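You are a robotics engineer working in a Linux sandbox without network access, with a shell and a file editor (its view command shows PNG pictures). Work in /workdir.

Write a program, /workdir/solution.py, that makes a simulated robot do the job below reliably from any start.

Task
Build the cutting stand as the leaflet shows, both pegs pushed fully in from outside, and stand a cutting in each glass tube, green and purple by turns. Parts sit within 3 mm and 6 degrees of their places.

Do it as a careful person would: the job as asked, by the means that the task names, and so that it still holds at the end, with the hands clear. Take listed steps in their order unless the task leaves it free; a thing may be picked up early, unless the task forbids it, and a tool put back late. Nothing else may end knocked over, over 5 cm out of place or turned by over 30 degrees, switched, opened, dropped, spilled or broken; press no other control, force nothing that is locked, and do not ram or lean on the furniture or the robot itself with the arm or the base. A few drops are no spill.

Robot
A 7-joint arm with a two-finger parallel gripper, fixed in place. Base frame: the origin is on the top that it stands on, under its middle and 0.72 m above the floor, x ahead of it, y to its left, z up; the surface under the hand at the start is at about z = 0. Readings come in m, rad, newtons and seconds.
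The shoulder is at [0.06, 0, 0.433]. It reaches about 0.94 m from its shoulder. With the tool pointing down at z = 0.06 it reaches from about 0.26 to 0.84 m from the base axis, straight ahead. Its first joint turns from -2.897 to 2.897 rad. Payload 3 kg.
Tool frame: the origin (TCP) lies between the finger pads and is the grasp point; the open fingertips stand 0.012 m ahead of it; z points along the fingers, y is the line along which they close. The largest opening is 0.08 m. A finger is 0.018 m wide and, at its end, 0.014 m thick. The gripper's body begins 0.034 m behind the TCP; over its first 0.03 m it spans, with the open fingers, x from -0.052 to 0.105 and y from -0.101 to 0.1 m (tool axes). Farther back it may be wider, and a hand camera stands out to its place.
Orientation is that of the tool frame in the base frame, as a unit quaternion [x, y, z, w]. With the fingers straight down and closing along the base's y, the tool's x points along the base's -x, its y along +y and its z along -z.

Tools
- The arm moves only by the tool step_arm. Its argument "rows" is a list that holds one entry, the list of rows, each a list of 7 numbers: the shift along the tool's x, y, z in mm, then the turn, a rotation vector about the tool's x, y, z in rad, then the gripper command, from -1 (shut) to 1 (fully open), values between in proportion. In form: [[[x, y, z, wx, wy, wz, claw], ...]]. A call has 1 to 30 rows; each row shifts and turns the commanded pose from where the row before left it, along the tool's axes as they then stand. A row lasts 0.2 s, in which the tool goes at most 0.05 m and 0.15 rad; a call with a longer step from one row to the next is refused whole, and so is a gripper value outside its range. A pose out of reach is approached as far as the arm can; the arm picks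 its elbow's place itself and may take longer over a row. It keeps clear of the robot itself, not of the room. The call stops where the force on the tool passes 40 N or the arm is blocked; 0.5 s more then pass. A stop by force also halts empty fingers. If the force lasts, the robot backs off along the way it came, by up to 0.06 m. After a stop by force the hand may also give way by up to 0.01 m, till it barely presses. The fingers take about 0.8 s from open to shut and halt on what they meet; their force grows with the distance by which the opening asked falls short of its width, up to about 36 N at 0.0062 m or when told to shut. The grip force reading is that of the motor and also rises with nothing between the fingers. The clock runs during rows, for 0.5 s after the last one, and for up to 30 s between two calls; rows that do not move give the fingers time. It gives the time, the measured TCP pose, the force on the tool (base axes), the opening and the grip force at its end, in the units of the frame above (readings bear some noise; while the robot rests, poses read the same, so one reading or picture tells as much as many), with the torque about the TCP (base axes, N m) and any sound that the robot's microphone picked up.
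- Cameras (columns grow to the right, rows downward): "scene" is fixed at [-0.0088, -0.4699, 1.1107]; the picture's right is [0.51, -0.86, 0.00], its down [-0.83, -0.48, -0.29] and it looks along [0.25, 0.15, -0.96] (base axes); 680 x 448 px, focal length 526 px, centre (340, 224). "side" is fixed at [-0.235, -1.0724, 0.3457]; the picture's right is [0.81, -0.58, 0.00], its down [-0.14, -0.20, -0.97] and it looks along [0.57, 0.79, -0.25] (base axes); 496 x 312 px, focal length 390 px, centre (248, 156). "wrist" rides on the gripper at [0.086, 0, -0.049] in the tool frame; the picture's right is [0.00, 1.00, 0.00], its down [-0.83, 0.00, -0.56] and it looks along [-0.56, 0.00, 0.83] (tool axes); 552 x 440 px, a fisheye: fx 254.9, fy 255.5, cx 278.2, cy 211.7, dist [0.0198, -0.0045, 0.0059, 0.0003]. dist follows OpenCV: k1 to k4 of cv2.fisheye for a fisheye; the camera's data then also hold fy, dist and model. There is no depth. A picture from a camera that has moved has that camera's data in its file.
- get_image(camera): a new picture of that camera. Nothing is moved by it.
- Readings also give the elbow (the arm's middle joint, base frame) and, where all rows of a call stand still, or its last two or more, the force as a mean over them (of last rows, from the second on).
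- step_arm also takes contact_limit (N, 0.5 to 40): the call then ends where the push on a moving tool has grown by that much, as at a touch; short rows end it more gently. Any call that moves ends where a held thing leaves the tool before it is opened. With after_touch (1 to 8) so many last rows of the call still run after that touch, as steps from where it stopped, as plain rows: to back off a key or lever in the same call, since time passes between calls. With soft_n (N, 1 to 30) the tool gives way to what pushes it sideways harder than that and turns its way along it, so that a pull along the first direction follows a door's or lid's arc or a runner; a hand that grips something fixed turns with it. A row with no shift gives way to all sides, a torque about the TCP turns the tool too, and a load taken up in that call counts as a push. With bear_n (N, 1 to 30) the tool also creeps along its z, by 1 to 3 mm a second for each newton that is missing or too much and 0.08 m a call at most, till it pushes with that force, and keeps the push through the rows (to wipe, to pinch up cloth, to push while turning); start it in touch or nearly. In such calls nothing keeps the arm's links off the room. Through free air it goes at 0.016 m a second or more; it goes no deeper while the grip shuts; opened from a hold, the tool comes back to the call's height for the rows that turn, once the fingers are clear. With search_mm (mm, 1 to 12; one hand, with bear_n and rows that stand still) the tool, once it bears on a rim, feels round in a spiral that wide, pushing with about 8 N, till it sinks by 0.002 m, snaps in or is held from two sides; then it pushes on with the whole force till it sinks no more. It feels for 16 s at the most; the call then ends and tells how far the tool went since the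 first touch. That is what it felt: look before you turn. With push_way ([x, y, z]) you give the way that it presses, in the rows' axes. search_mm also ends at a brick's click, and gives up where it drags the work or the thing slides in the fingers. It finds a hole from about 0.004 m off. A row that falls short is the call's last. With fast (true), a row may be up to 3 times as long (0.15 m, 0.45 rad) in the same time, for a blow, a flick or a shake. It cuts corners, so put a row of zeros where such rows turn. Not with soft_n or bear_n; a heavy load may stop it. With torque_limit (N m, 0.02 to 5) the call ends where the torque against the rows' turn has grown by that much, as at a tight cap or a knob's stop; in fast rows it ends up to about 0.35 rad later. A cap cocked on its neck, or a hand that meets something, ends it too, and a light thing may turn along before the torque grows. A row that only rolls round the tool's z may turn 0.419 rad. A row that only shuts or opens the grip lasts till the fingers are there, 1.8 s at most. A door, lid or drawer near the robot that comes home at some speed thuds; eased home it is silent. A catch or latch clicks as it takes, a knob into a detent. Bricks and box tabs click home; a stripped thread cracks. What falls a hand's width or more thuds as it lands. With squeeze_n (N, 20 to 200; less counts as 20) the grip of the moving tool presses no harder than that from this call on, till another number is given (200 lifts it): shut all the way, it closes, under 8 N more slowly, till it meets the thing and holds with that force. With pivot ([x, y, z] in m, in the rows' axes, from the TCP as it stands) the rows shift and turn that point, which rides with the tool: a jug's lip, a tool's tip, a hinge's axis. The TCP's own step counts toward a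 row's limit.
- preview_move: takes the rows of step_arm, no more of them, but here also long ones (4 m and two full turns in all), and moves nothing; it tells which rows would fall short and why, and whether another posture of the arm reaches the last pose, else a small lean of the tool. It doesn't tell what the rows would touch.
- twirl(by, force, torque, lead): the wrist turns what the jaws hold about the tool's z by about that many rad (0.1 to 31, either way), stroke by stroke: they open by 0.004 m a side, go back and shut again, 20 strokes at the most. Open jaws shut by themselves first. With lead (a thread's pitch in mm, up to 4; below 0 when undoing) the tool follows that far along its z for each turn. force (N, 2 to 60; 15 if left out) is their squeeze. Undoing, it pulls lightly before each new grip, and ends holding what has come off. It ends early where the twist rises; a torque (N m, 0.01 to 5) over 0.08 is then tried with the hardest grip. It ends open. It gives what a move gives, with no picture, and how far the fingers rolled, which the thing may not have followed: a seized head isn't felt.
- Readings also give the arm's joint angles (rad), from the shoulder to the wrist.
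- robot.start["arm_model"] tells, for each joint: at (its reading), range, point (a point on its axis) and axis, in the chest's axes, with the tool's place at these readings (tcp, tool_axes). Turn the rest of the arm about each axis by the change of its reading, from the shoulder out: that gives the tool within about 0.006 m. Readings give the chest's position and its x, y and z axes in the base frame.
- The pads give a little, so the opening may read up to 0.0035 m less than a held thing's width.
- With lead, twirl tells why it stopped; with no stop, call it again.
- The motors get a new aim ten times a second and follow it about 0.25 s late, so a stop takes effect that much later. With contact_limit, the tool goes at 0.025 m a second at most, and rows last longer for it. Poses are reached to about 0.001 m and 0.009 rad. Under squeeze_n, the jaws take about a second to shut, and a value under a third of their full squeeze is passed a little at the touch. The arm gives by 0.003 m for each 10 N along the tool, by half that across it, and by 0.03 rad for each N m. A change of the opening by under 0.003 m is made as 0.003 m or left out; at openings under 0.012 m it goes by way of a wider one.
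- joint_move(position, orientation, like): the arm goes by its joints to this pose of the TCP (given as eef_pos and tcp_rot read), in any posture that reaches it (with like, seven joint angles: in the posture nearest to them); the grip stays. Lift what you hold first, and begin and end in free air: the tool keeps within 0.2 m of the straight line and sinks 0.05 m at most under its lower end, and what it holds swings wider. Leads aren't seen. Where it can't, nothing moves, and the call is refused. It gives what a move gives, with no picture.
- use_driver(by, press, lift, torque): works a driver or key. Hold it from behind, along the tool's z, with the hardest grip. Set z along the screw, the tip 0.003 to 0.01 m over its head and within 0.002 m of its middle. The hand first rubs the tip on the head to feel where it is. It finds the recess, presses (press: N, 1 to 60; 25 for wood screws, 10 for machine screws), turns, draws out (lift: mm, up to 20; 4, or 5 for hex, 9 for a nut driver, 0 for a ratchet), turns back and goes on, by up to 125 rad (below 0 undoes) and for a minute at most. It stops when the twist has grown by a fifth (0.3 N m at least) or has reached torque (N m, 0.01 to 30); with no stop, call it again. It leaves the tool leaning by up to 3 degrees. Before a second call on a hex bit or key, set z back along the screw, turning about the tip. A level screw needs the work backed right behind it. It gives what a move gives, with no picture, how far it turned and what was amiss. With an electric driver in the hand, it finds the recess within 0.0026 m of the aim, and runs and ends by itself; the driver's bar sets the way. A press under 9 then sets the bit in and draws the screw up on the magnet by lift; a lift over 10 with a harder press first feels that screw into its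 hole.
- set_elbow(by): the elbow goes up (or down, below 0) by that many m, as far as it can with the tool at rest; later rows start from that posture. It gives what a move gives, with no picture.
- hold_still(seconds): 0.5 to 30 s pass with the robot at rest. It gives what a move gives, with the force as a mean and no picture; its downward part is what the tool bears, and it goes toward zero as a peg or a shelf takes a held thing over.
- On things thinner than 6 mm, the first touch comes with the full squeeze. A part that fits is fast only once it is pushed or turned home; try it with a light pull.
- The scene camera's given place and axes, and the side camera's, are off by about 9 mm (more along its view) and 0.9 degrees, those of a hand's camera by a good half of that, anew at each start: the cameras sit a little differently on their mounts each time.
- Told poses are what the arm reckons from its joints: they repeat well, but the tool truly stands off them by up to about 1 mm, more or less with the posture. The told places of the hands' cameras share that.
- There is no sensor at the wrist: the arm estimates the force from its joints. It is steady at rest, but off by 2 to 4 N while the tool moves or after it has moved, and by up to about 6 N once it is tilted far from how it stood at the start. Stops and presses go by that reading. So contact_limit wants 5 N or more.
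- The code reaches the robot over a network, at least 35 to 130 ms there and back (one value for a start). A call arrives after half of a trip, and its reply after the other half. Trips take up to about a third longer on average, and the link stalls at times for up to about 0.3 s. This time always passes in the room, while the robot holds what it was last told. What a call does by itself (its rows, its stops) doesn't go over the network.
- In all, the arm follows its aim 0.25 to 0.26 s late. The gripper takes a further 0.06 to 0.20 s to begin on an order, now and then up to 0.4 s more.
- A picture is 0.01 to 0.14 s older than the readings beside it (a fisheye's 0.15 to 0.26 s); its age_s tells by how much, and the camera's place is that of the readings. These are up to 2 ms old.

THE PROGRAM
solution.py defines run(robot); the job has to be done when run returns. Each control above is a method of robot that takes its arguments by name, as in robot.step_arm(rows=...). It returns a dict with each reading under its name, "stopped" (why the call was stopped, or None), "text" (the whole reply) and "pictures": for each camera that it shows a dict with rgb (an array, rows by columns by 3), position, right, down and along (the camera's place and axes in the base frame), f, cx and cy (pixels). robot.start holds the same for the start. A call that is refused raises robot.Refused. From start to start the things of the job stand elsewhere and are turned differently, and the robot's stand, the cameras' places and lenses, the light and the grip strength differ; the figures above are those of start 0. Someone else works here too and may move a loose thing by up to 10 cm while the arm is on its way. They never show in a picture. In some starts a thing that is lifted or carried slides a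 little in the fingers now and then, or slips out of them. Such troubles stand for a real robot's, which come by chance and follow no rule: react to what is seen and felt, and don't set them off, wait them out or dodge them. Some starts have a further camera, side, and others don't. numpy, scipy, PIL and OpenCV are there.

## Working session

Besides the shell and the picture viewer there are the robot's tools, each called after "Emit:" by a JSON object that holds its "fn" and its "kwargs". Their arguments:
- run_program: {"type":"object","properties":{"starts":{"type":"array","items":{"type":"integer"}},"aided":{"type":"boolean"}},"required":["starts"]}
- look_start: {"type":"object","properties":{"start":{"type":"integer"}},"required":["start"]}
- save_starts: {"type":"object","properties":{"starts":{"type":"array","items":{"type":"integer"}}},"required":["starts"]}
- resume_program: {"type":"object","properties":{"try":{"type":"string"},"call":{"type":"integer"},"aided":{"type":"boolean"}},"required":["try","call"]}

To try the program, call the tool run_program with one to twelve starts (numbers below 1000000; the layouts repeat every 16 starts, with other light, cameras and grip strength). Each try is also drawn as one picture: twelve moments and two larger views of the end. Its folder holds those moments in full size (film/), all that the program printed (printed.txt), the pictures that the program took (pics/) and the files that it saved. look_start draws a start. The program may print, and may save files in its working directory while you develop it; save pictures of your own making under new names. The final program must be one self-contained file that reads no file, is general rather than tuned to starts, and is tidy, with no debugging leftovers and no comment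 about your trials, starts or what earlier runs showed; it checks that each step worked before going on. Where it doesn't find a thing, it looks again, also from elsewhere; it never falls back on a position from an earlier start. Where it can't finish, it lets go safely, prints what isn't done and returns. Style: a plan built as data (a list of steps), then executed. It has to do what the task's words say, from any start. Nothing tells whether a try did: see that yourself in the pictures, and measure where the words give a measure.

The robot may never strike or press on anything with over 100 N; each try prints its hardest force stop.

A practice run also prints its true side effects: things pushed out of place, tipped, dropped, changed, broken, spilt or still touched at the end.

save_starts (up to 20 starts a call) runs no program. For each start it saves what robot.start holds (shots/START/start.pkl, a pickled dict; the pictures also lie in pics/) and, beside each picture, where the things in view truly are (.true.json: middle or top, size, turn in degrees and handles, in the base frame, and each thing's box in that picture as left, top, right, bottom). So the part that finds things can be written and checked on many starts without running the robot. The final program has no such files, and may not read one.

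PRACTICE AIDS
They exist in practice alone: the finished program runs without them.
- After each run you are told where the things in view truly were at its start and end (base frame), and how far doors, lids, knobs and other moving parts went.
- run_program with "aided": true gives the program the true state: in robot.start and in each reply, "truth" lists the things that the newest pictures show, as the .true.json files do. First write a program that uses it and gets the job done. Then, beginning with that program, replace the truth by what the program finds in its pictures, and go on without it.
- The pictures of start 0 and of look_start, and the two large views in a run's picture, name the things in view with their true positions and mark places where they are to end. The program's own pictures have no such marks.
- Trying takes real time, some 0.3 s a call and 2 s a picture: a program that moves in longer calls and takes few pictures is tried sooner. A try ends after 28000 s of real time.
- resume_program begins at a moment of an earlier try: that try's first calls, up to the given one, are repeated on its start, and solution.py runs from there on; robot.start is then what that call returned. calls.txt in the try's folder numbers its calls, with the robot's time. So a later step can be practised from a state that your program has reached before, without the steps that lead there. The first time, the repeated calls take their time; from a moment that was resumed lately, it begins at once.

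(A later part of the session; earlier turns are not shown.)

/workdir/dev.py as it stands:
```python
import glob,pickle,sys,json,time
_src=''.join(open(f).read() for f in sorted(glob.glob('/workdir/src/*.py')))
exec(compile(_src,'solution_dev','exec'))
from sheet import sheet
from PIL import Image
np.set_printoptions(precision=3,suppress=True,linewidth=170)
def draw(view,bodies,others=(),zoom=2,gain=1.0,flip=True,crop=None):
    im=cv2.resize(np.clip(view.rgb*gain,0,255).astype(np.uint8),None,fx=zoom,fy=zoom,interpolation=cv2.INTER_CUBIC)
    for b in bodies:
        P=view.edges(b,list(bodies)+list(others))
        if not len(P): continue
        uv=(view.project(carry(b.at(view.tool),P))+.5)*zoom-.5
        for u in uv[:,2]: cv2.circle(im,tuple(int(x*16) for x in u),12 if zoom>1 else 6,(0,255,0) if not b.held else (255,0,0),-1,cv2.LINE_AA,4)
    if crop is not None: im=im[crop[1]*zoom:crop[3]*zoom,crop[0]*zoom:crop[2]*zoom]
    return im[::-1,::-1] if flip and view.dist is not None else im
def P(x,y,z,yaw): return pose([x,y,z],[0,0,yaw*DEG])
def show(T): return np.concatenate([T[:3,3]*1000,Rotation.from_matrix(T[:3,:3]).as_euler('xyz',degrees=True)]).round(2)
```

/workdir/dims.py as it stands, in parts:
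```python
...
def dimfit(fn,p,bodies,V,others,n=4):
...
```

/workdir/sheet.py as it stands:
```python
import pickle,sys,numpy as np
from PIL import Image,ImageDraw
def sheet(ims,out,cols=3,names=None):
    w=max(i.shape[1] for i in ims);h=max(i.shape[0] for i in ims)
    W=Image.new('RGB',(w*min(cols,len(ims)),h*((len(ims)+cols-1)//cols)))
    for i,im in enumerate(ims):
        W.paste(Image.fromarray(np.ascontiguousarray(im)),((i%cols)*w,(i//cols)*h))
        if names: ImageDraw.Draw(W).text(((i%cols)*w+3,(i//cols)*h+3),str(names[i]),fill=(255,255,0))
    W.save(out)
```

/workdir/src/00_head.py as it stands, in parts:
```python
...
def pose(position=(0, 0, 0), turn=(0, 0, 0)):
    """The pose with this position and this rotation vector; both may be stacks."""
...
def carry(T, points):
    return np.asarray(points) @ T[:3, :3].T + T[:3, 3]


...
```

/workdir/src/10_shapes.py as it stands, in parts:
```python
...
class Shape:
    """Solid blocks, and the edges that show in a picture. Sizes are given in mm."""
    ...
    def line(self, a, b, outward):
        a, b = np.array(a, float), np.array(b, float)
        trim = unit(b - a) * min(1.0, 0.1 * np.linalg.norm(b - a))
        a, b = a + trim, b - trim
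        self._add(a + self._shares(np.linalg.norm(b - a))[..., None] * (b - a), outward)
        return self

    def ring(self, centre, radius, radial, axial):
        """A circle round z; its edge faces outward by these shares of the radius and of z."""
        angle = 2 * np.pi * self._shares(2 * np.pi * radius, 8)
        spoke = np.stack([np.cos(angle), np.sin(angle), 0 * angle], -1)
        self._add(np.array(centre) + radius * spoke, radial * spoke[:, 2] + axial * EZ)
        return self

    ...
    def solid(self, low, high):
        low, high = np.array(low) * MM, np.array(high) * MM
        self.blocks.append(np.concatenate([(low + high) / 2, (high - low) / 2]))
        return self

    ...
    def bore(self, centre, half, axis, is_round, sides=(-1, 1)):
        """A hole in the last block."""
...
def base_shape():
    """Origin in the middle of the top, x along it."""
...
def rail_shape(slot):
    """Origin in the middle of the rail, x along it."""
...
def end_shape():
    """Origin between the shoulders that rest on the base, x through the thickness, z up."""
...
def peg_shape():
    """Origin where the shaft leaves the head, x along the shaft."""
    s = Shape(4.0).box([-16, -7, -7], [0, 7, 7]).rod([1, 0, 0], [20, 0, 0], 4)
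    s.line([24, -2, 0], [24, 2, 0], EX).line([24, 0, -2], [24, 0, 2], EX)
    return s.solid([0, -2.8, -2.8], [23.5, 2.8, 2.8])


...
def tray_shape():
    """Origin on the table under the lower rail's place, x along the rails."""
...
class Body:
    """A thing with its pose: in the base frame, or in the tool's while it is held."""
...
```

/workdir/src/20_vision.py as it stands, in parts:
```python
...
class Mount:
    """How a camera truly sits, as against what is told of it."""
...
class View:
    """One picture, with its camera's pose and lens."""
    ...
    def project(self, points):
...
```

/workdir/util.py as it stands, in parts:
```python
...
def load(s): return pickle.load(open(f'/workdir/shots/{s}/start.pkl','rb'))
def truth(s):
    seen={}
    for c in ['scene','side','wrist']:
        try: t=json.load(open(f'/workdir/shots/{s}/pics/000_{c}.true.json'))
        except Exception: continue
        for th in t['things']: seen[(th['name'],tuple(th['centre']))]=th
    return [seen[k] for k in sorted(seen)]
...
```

```bash
cd /workdir && cat > dims2.py <<'E'
from dims import *
import dev
L=pickle.load(open('runs/003_start7/log.pkl','rb'))
for gamma in (1.5,2.2):
    print('gamma',gamma)
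    m=Mount(); m.T,Ts=pickle.load(open('fit7.pkl','rb'))
    V=[View(l['pic'],m,l['obs']['width']) for l in L[3:]]
    for v in V: v.rgb=((v.rgb/255)**gamma*255*(2 if gamma<2 else 4)).astype(np.float32)
    B=[Body('base',base_shape()),Body('low',rail_shape(41)),Body('top',rail_shape(28)),Body('end',end_shape()),Body('end',end_shape()),Body('peg',peg_shape()),Body('peg',peg_shape()),Body('tray',tray_shape())]
    for b,T in zip(B,Ts): b.T=T
    B[-1].T=P(0.6203,0.2636,0,-47.26)
    dimfit(base,[138,42,22,118,6.5,15.5,40,13.3,3],B[:1],V,B)
    dimfit(rail,[138,28,5,118,6.5,20.5,40,13],B[1:2],V,B)
    dimfit(rail,[138,28,5,118,6.5,14,40,13],B[2:3],V,B)
    dimfit(end,[6,26,20,13.5,11,23,66,101,84,4.6,4.6],B[3:5],V,B)
    dimfit(peg,[16,7,7,4,24],B[5:7],V,B)
E
python dims2.py; python - <<'E'
from util import *
for t in truth(7): print(t)
E
```

```text
gamma 1.5
base [137.85  41.81  19.41 117.94   6.2   15.52  40.    13.5    3.  ] 
  sd [0.045 0.025 0.115 0.055 0.045 0.085 0.025 0.025 0.5  ] [array([ 345.38,   52.98,   21.99,   -0.39,   -0.11, -139.27])]
rail [138.2   28.02   5.04 118.13   6.3   20.3   40.05  13.03] 
  sd [0.045 0.02  0.025 0.035 0.03  0.05  0.02  0.02 ] [array([620.38, 263.51,  20.36,   0.23,   0.  , -47.25])]
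rail [138.11  27.96   4.82 118.15   6.41  14.43  40.06  13.13] 
  sd [0.05  0.025 0.025 0.05  0.05  0.07  0.025 0.025] [array([684.52, 322.64,  20.4 ,   0.19,   0.05, -47.22])]
end [  5.83  25.91  19.87  13.88  11.67  24.06  66.47 100.87  84.26   4.5    4.28] 
  sd [0.015 0.045 0.03  0.035 0.065 0.12  0.125 0.105 0.145 0.095 0.115] [array([ 612.29,  139.65,   26.18,    0.28,    0.02, -136.55]), array([ 558.4 ,  198.87,   26.56,    0.13,    0.09, -136.34])]
peg [15.44  6.55  6.2   3.85 24.31] 
  sd [0.065 0.035 0.075 0.03  0.1  ] [array([476.07, 282.5 ,  15.32,   0.28,  -0.41,  43.54]), array([506.63, 249.4 ,  15.39,   0.25,  -0.61,  43.17])]
gamma 2.2
base [137.8   41.73  20.   117.95   6.41  15.7   40.    13.59   3.  ] 
  sd [0.045 0.025 0.125 0.055 0.045 0.06  0.025 0.025 0.5  ] [array([ 345.46,   52.95,   22.03,   -0.37,   -0.1 , -139.25])]
rail [138.13  27.87   5.32 118.13   6.47  20.49  40.04  13.22] 
  sd [0.045 0.02  0.03  0.035 0.03  0.05  0.02  0.02 ] [array([620.4 , 263.51,  20.11,   0.17,   0.  , -47.24])]
rail [137.98  27.8    4.85 118.15   6.58  14.62  40.05  13.33] 
  sd [0.05  0.025 0.025 0.05  0.05  0.075 0.025 0.025] [array([684.55, 322.65,  20.36,   0.16,   0.04, -47.23])]
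end [  5.94  26.    19.9   13.9   11.59  24.4   66.48 101.03  84.62   4.53   4.38] 
  sd [0.015 0.045 0.03  0.03  0.065 0.125 0.125 0.11  0.145 0.095 0.115] [array([ 612.31,  139.65,   26.12,    0.29,    0.03, -136.55]), array([ 558.46,  198.86,   26.3 ,    0.14,    0.11, -136.33])]
peg [15.27  6.46  5.96  3.61 24.25] 
  sd [0.065 0.035 0.075 0.03  0.095] [array([476.1 , 282.39,  15.52,   0.27,  -0.41,  43.54]), array([506.68, 249.31,  15.54,   0.25,  -0.61,  43.17])]
{'name': 'cross peg', 'centre': [0.48, 0.286, 0.015], 'size': [0.014, 0.014, 0.04], 'yaw': 72.0, 'tilt': 90, 'foot_top_z': [0.008, 0.022], 'box': [439, 85, 456, 110]}
{'name': 'cross peg', 'centre': [0.511, 0.253, 0.015], 'size': [0.014, 0.014, 0.04], 'yaw': 72.0, 'tilt': 90, 'foot_top_z': [0.008, 0.022], 'box': [419, 101, 436, 125]}
{'name': 'cutting stand base', 'centre': [0.346, 0.054, 0.011], 'size': [0.276, 0.084, 0.022], 'yaw': -139.0, 'tilt': 0, 'foot_top_z': [0.0, 0.022], 'box': [194, -85, 402, 90]}
{'name': 'glass tube', 'centre': [0.053, -0.262, 0.066], 'size': [0.025, 0.024, 0.115], 'yaw': -135.0, 'tilt': 0, 'foot_top_z': [0.008, 0.123]}
{'name': 'glass tube', 'centre': [0.088, -0.226, 0.066], 'size': [0.025, 0.024, 0.115], 'yaw': -135.0, 'tilt': 0, 'foot_top_z': [0.008, 0.123]}
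{'name': 'glass tube', 'centre': [0.123, -0.191, 0.066], 'size': [0.025, 0.024, 0.115], 'yaw': -135.0, 'tilt': 0, 'foot_top_z': [0.008, 0.123]}
{'name': 'glass tube', 'centre': [0.158, -0.156, 0.066], 'size': [0.025, 0.024, 0.115], 'yaw': -135.0, 'tilt': 0, 'foot_top_z': [0.008, 0.123]}
{'name': 'glass tube', 'centre': [0.194, -0.12, 0.066], 'size': [0.025, 0.024, 0.115], 'yaw': -135.0, 'tilt': 0, 'foot_top_z': [0.008, 0.123]}
{'name': 'inch plant cutting', 'centre': [0.1, -0.327, 0.013], 'size': [0.034, 0.069, 0.157], 'yaw': 129.0, 'tilt': 83, 'foot_top_z': [-0.025, 0.05]}
{'name': 'inch plant cutting', 'centre': [0.171, -0.309, 0.086], 'size': [0.034, 0.069, 0.157], 'yaw': -135.0, 'tilt': 1, 'foot_top_z': [0.007, 0.166]}
{'name': 'lower rail', 'centre': [0.621, 0.264, 0.02], 'size': [0.276, 0.056, 0.01], 'yaw': -47.0, 'tilt': 0, 'foot_top_z': [0.015, 0.025], 'box': [348, 102, 487, 229]}
{'name': 'mint cutting', 'centre': [0.305, -0.313, 0.013], 'size': [0.034, 0.069, 0.157], 'yaw': 174.0, 'tilt': 82, 'foot_top_z': [-0.022, 0.048], 'box': [52, -53, 132, 37]}
{'name': 'mint cutting', 'centre': [0.36, -0.255, 0.013], 'size': [0.034, 0.069, 0.157], 'yaw': -139.0, 'tilt': 88, 'foot_top_z': [-0.013, 0.039], 'box': [78, -20, 134, 68]}
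{'name': 'stand end', 'centre': [0.559, 0.199, 0.067], 'size': [0.012, 0.052, 0.119], 'yaw': -137.0, 'tilt': 0, 'foot_top_z': [0.008, 0.127], 'box': [383, 126, 438, 178]}
{'name': 'stand end', 'centre': [0.613, 0.14, 0.067], 'size': [0.012, 0.052, 0.119], 'yaw': -137.0, 'tilt': 0, 'foot_top_z': [0.008, 0.127], 'box': [345, 158, 389, 212]}
{'name': 'top rail', 'centre': [0.685, 0.323, 0.02], 'size': [0.276, 0.056, 0.01], 'yaw': -47.0, 'tilt': 0, 'foot_top_z': [0.015, 0.025], 'box': [374, 145, 493, 254]}
```

View /workdir/v/sc0.png

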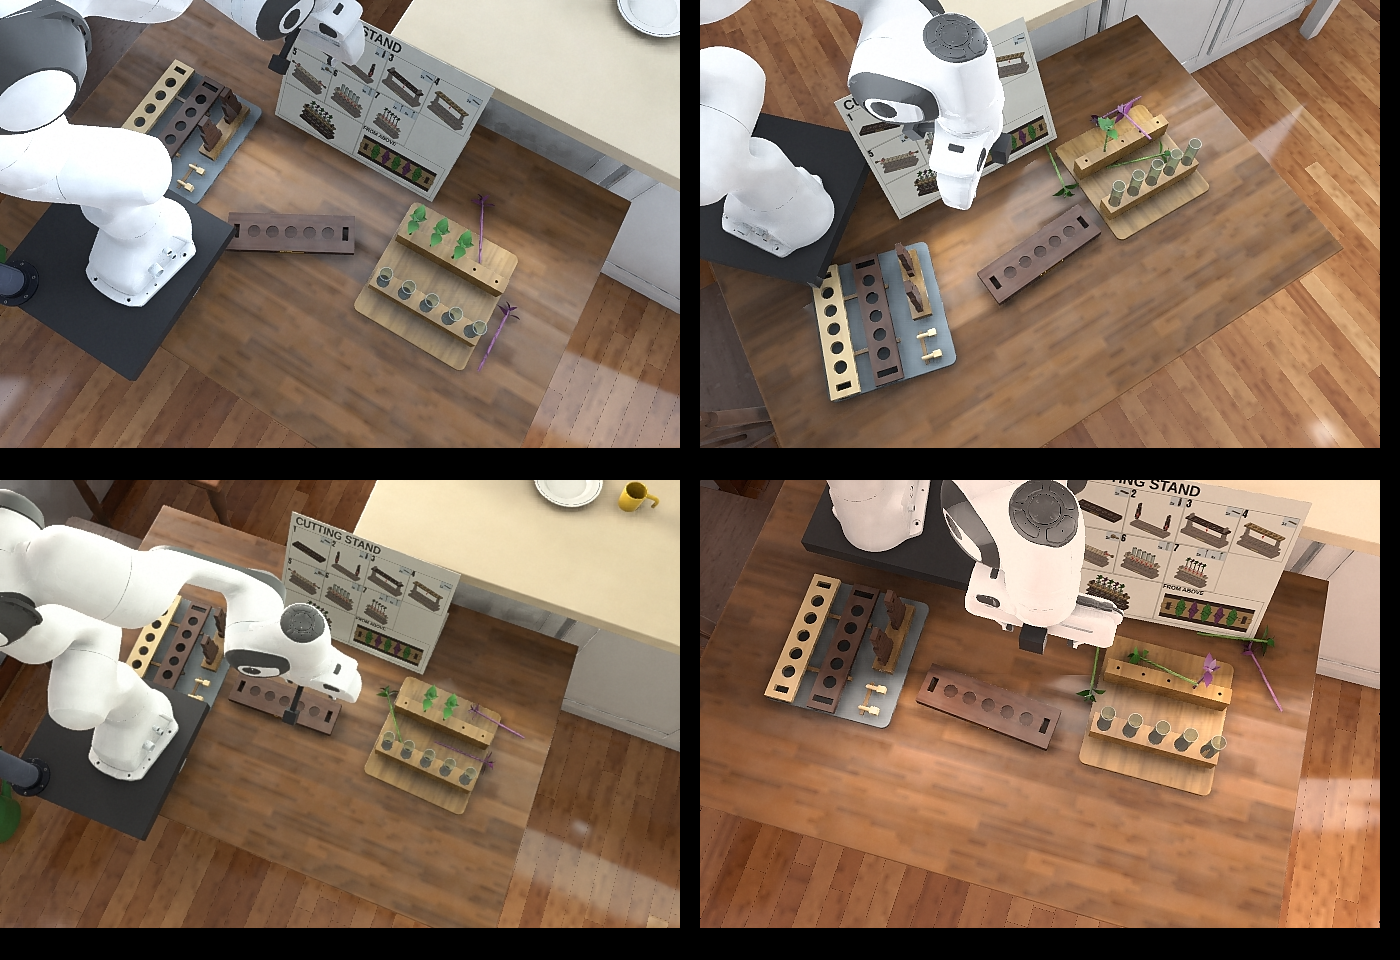

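View /workdir/v/sc1.png

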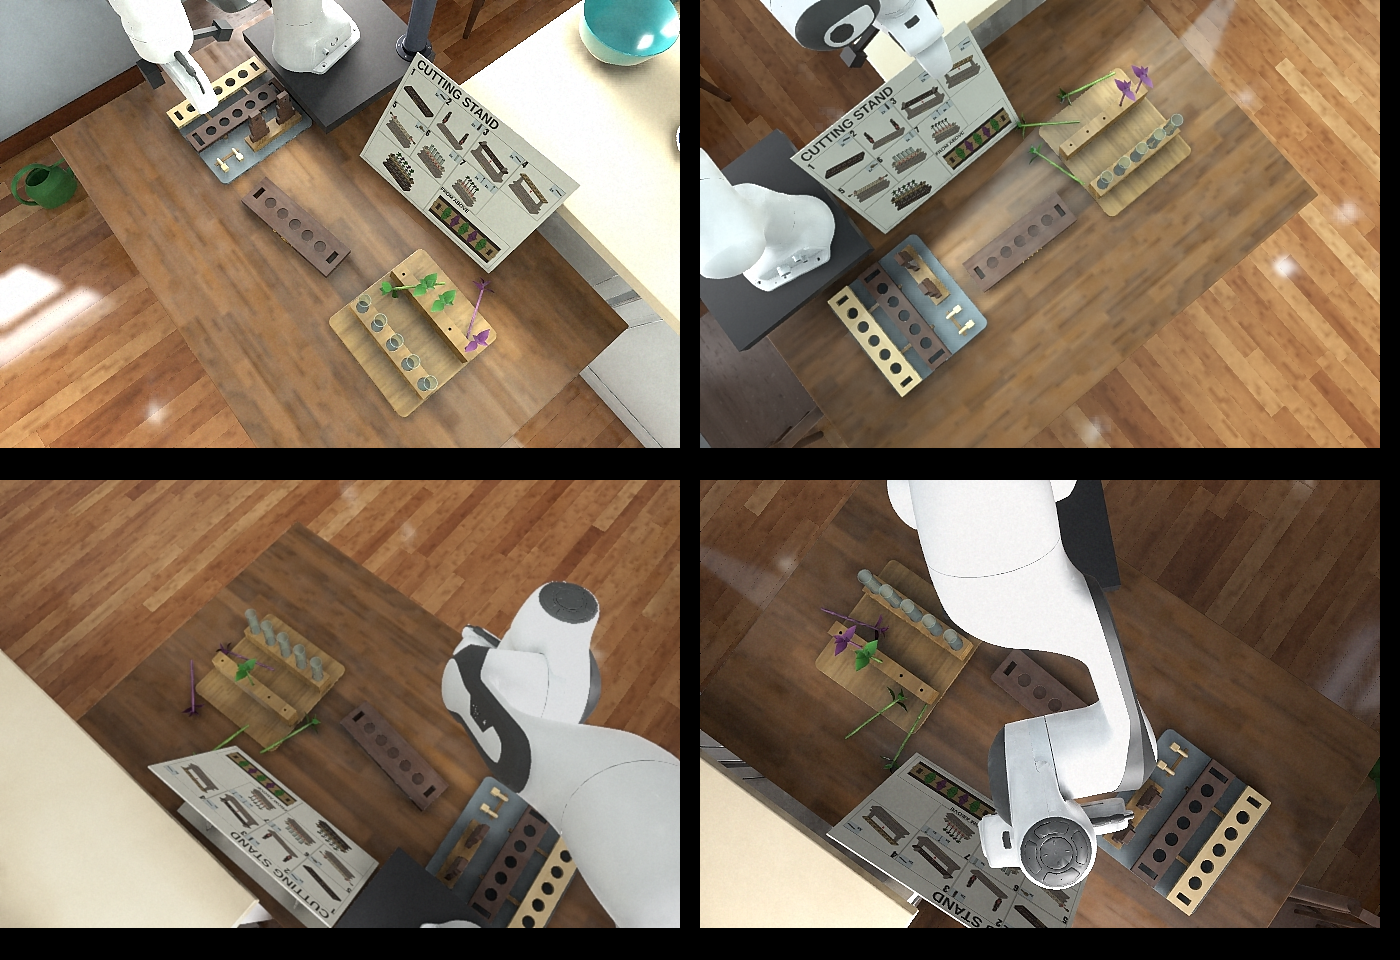

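View /workdir/v/sc2.png

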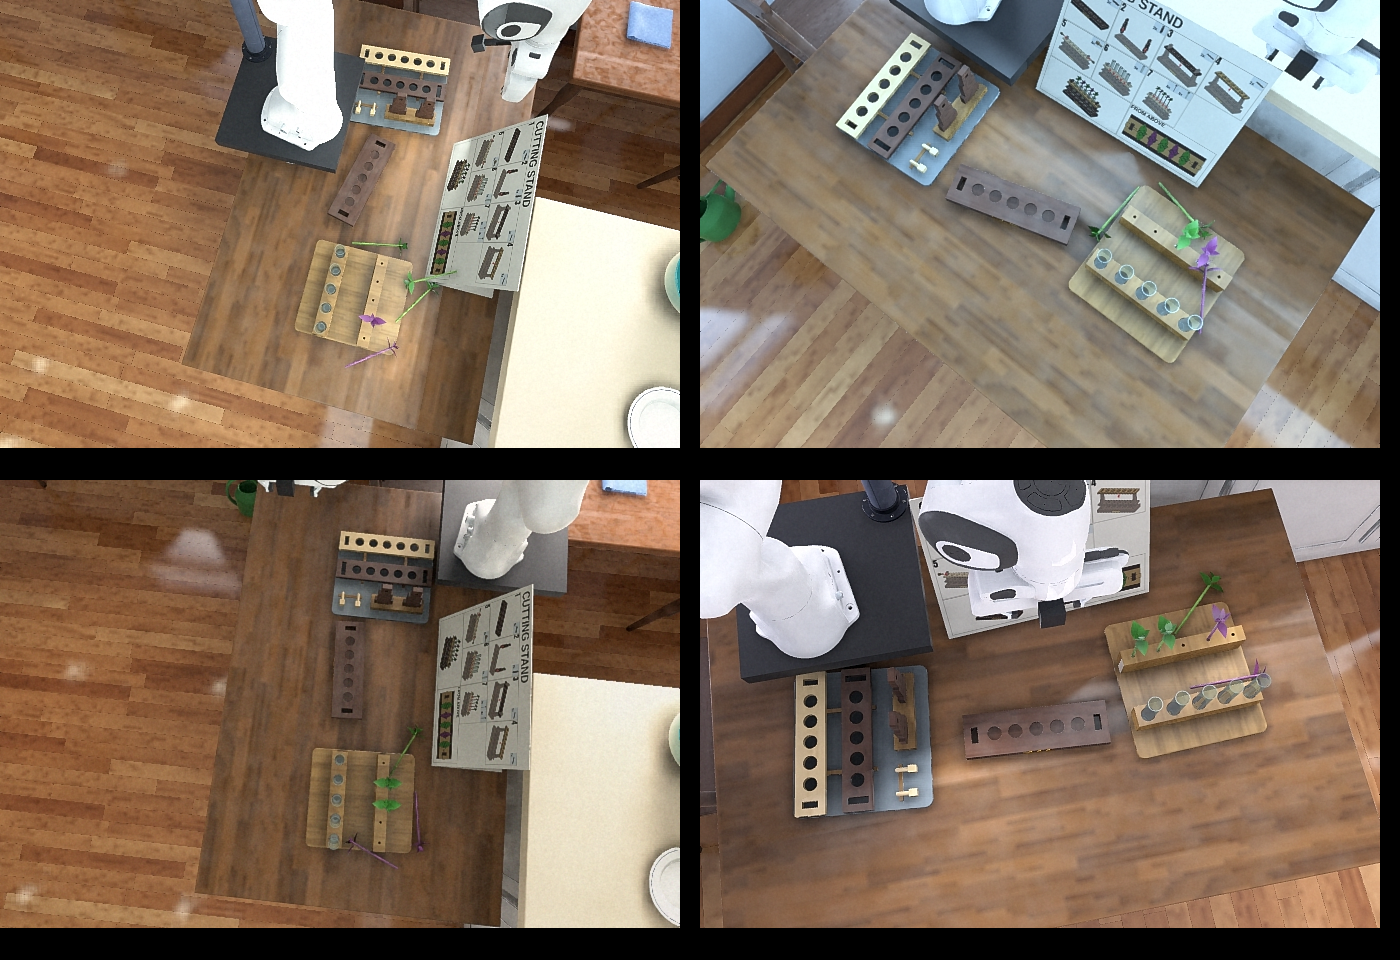

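View /workdir/v/sc3.png

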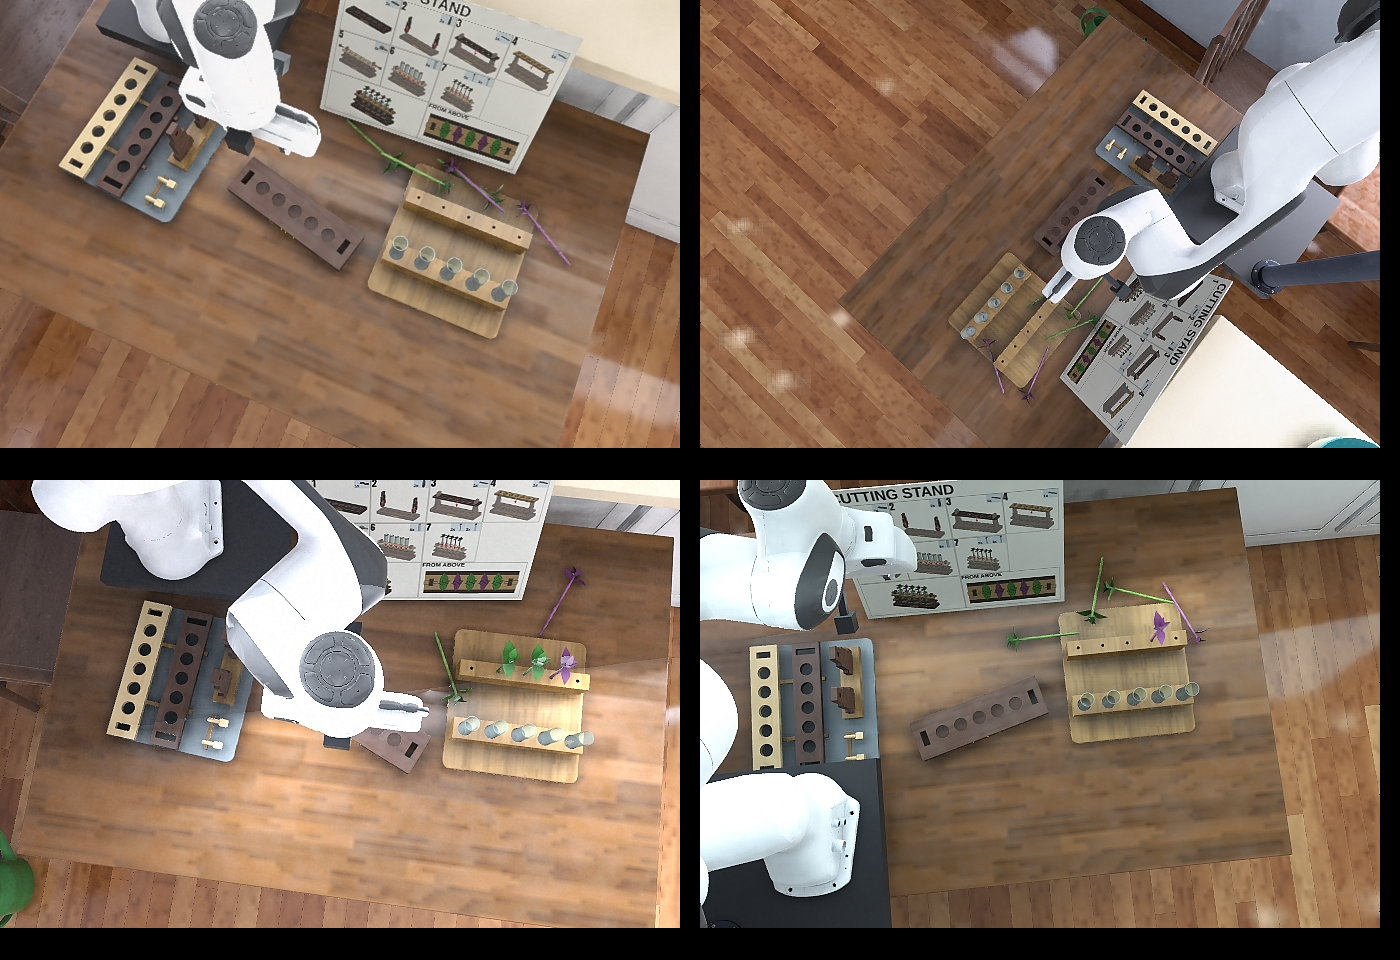

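```bash
cd /workdir && cat >> dev.py <<'E'
def orth(view,T,xr,yr,res,grid=10,gain=1.0):
    """plane z=0 of pose T; ranges in mm; y up"""
    from PIL import ImageDraw
    xs=np.arange(xr[0],xr[1],res);ys=np.arange(yr[1],yr[0],-res)
    X,Y=np.meshgrid(xs,ys)
    uv=view.project(carry(T,np.stack([X,Y,0*X],-1)*MM)).astype(np.float32)
    im=np.clip(cv2.remap(view.rgb,uv[...,0],uv[...,1],cv2.INTER_CUBIC)*gain,0,255).astype(np.uint8)
    if grid:
        I=Image.fromarray(im);D=ImageDraw.Draw(I,'RGBA')
        for x in np.arange(np.ceil(xr[0]/grid)*grid,xr[1],grid):
            c=(x-xr[0])/res; D.line([(c,0),(c,len(ys))],fill=(0,255,255,45)); D.text((c+1,0),f'{x:.0f}',fill=(255,255,0))
        for y in np.arange(np.ceil(yr[0]/grid)*grid,yr[1],grid):
            c=(yr[1]-y)/res; D.line([(0,c),(len(xs),c)],fill=(0,255,255,45)); D.text((0,c),f'{y:.0f}',fill=(255,255,0))
        im=np.array(I)
    return im
E
cat > t2.py <<'E'
from dev import *
L=pickle.load(open('runs/003_start7/log.pkl','rb'))
m=Mount(); m.T,Ts=pickle.load(open('fit7.pkl','rb'))
V=[View(l['pic'],m,l['obs']['width']) for l in L[3:22]]
T=P(0.6203,0.2636,0.008,-47.26)
sheet([orth(V[i],T,(-180,180),(-160,160),.45,20) for i in (0,2,3,12)],'v/a.png',2)
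L=pickle.load(open('runs/004_start0/log.pkl','rb'))
print([l['name'] for l in L])
m=Mount(); x=np.load('cal0.npy'); m.T=pose(x[:3],x[3:])
V=[View(l['pic'],m,l['obs']['width']) for l in L]
sheet([draw(v,[],zoom=1) for v in V[:12]],'v/b.png',3,[l['name'] for l in L])
E
python t2.py
```

```text
['stand_90_25', 'stand_135_40', 'stand_90_80', 'stand2_180_30', 'stand2_270_25', 'stand2_180_80', 'lie_270_60', 'lie_180_70', 'lie_225_50', 'tubes_180_40', 'tubes_180_85', 'tubes_90_50', 'fing1', 'fing0', 'fing-0.7']
```

View /workdir/v/a.png

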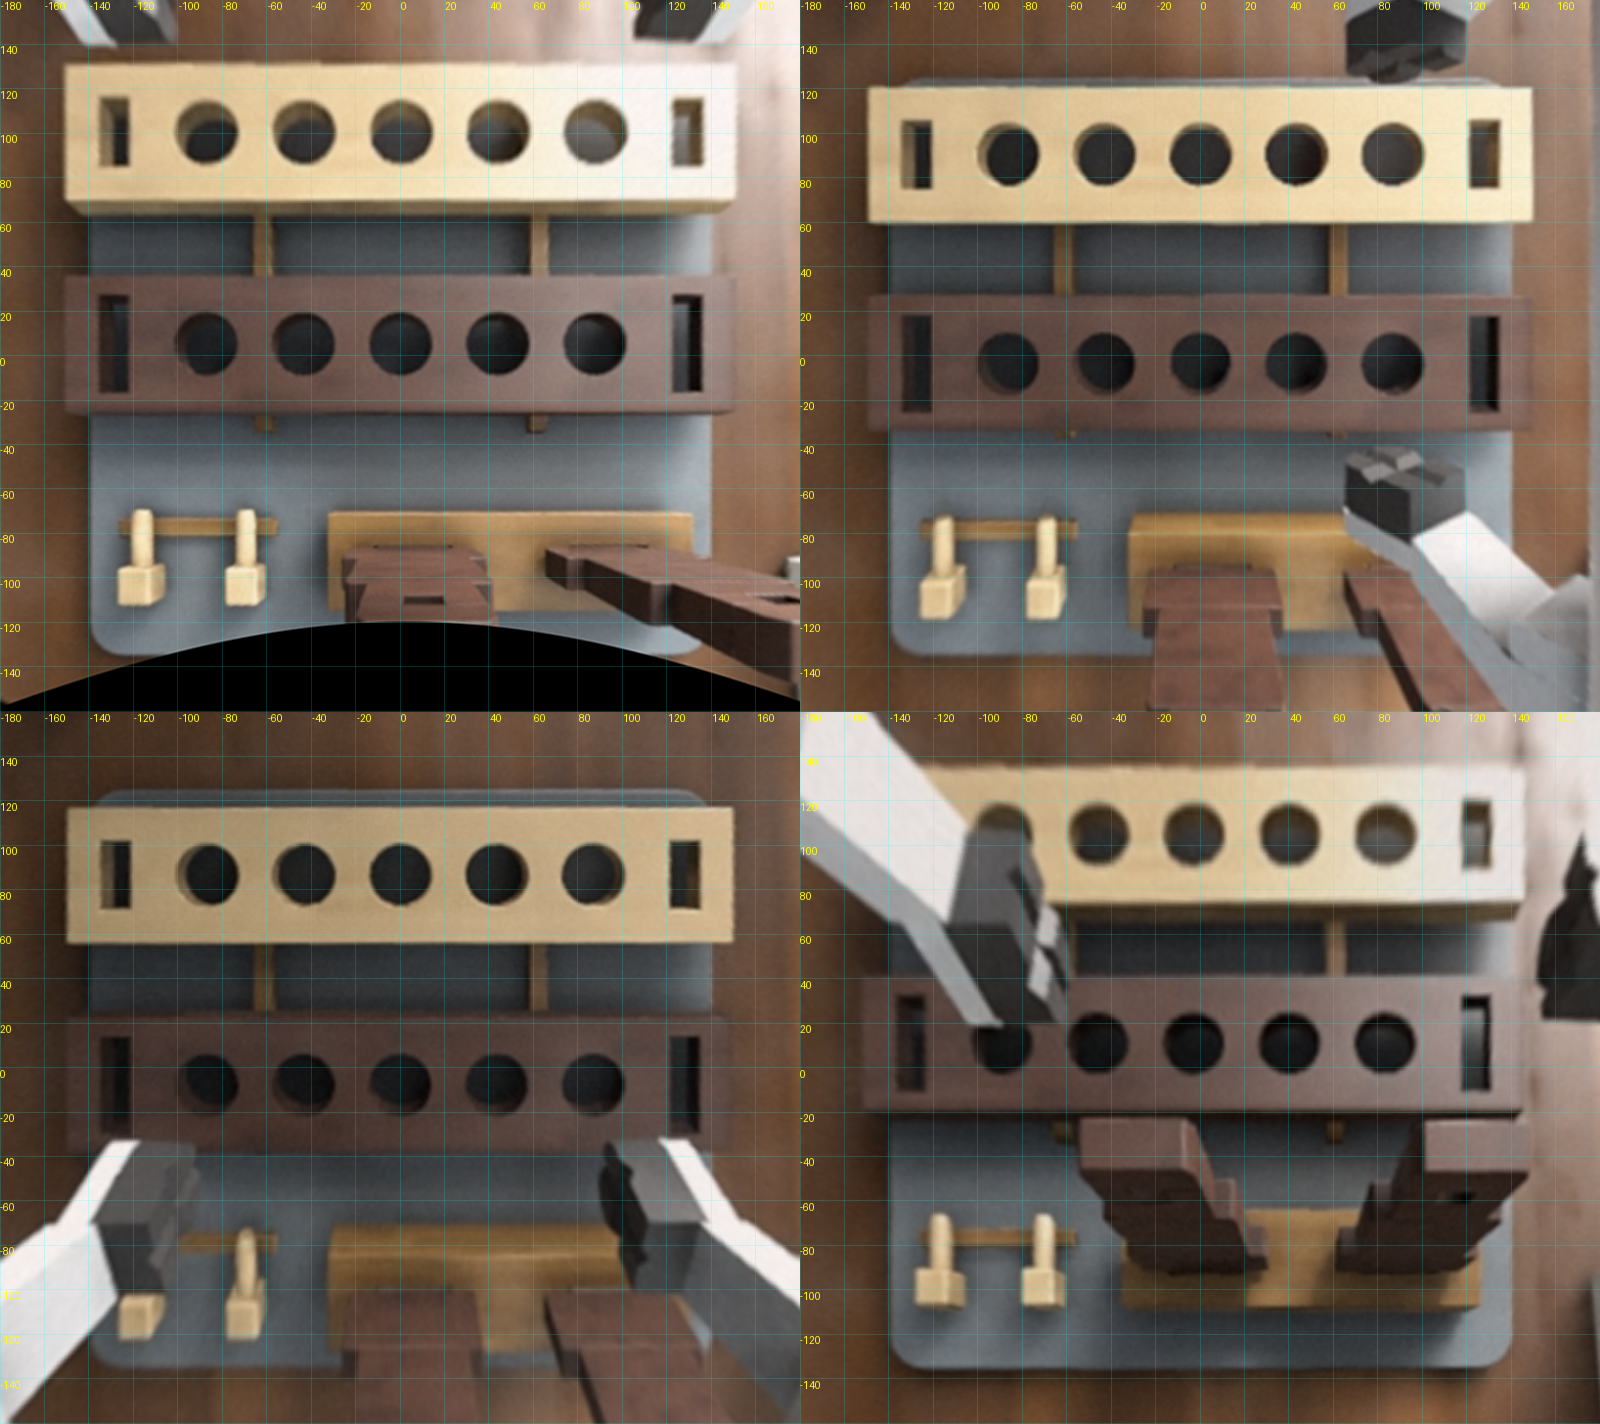

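View /workdir/v/b.png

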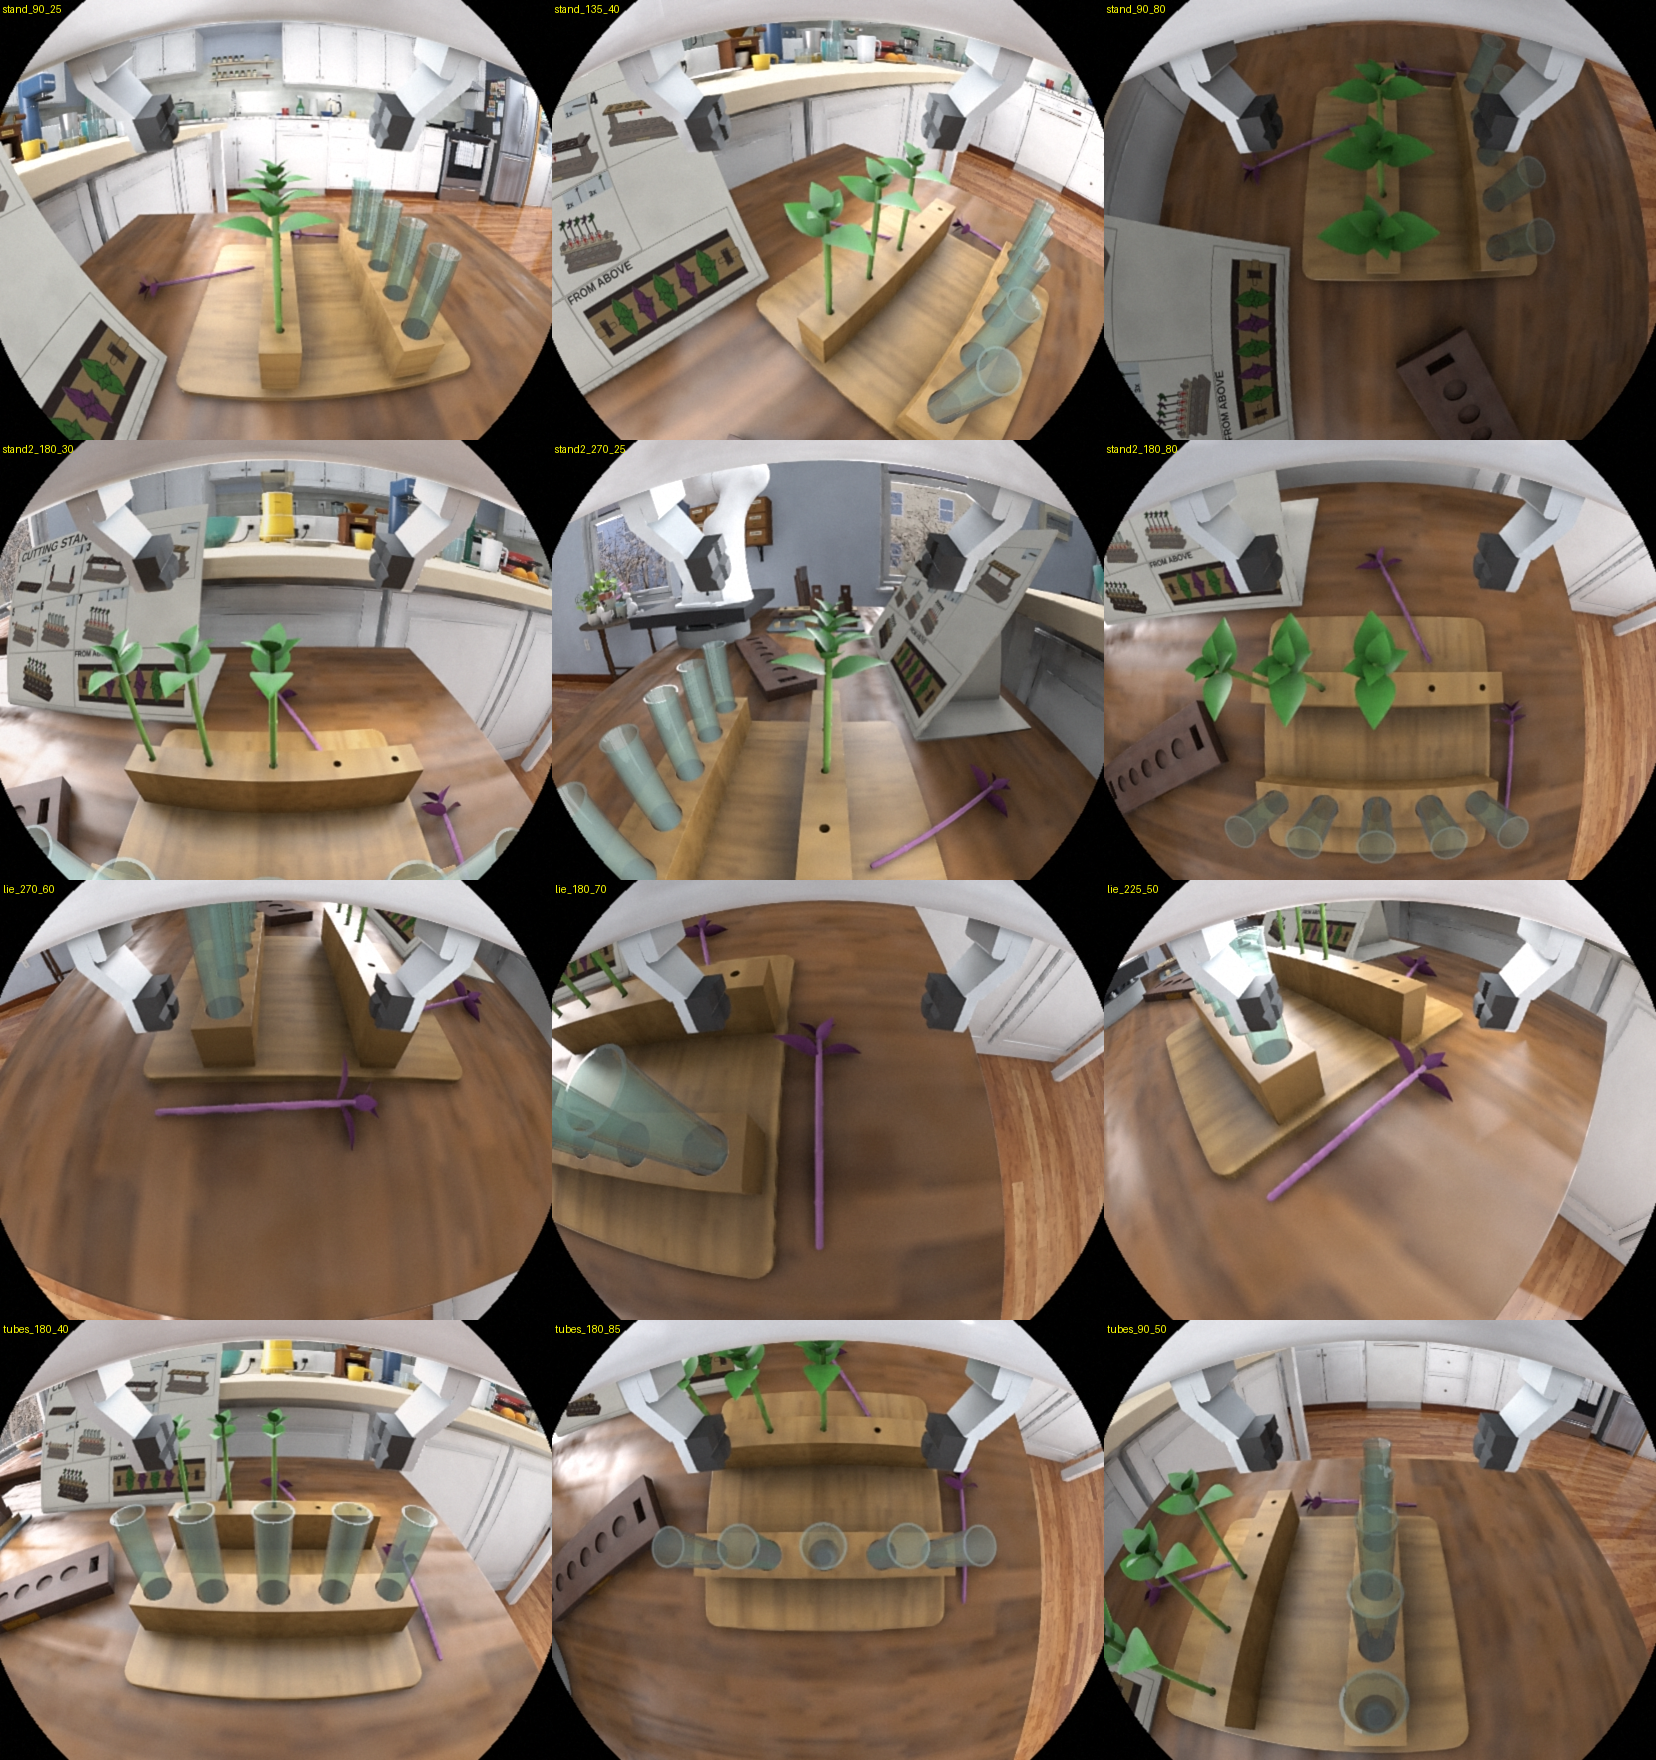

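```bash
cd /workdir && cat > dims3.py <<'E'
from dims import *
def board(p):
    X,y0,y1,rx,ry,rz,cx,c0,c1,cz,r,sh=p
    s=Shape(10.0).solid([-X,y0,0],[X,y1,sh])
    s.line([-105,y0,sh],[105,y0,sh],[0,-1,1]).line([-105,y1,sh],[105,y1,sh],[0,1,1])
    for side in (-1,1): s.line([X*side,-60,sh],[X*side,175,sh],[side,0,1])
    s.box([-cx,c0,sh],[cx,c1,cz]).box([-rx,-ry,sh],[rx,ry,rz])
    for x in np.arange(-2,3)*50.0: s.bore([x,0,(rz+sh)/2],[r,r,(rz-sh)/2],2,True,sides=(1,))
    return s
def tube(p):
    r,rr,h=p
    return Shape().rod([0,0,45],[0,0,110],r).ring([0,0,h],rr,1,1)
def tray(p):
    X,y0,y1,h0,h1,hy0,hy1,hz=p
    s=Shape(10.0).solid([-X,y0,0],[X,y1,8])
    s.line([-120,y0,8],[120,y0,8],[0,-1,1]).line([-120,y1,8],[120,y1,8],[0,1,1])
    for side in (-1,1): s.line([X*side,-115,8],[X*side,105,8],[side,0,1])
    return s.box([h0,hy0,8],[h1,hy1,hz])
L=pickle.load(open('runs/004_start0/log.pkl','rb'))
m=Mount(); x=np.load('cal0.npy'); m.T=pose(x[:3],x[3:])
V=[View(l['pic'],m,l['obs']['width']) for l in L[:12]]
T=P(0.215,-0.54,0,-90)
sheet([orth(V[i],T@pose([0,0,z*MM]),(-160,160),(-110,230),.45,20) for i,z in ((5,8),(10,8),(5,58),(10,48))],'v/a.png',2)
b=Body('board',None,T)
p=dimfit(board,[122,-78,198,120,18,48,120,104,130,58,13,8],[b],V,[b],n=8)
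tb=[Body('tube',None,T@pose([k*.05,0,.008])) for k in range(-2,3)]
for t in tb:t.glass=True
dimfit(tube,[12,12.5,115],tb,V,[b]+tb)
sheet([draw(V[i],[b]+tb,zoom=2,crop=(70,0,490,400)) for i in (0,5,9,11)],'v/b.png',2)
L=pickle.load(open('runs/003_start7/log.pkl','rb'))
m=Mount(); m.T,Ts=pickle.load(open('fit7.pkl','rb'))
V=[View(l['pic'],m,l['obs']['width']) for l in L[3:22]]
B=[Body('low',rail_shape(41),Ts[1]),Body('top',rail_shape(28),Ts[2]),Body('end',end_shape(),Ts[3]),Body('end',end_shape(),Ts[4])]
t=Body('tray',None,P(0.6203,0.2636,0,-47.26))
dimfit(tray,[139,-134,124,-32,120,-108,-72,24],[t],V,B+[t],n=6)
for T in Ts[1:7]: print(show(inv(t.T)@T))
E
python dims3.py
```

```text
board [123.86 -77.58 197.38 121.71  19.9   47.54 121.66  99.24 129.44  57.67  13.41   9.76] 
  sd [0.095 0.105 0.25  0.065 0.03  0.255 0.075 0.055 0.07  0.26  0.035 0.265] [array([ 214.94, -539.09,    0.97,    0.19,    0.23,  -89.96])]
tube [ 12.45  12.65 115.16] 
  sd [0.02  0.035 0.21 ] [array([ 214.68, -439.44,    7.38,   -0.01,    0.01,  -90.  ]), array([ 214.52, -489.27,    7.36,   -0.01,    0.01,  -90.  ]), array([ 214.38, -539.34,    8.78,    0.02,    0.05,  -90.  ]), array([ 214.78, -589.53,    8.86,   -0.  ,    0.03,  -90.  ]), array([ 214.9 , -639.94,    7.78,    0.01,    0.03,  -90.  ])]
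tray [ 139.77 -134.53  125.36  -29.86  119.43 -109.92  -70.98   26.27] 
  sd [0.065 0.225 0.23  0.09  0.18  0.225 0.23  0.095] [array([620.32, 263.48,   0.08,  -0.01,  -0.06, -47.25])]
[-0.08  0.04 20.38  0.37  0.04 -0.01]
[ 0.06 87.24 20.31  0.26  0.09  0.02]
[ 85.47 -89.89  26.34   0.33   0.06 -89.2 ]
[  5.35 -89.33  26.76   0.09   0.16 -89.  ]
[-111.84  -92.56   14.9     0.32   -0.44   90.82]
[-66.92 -92.6   14.83   0.3   -0.64  90.44]
```

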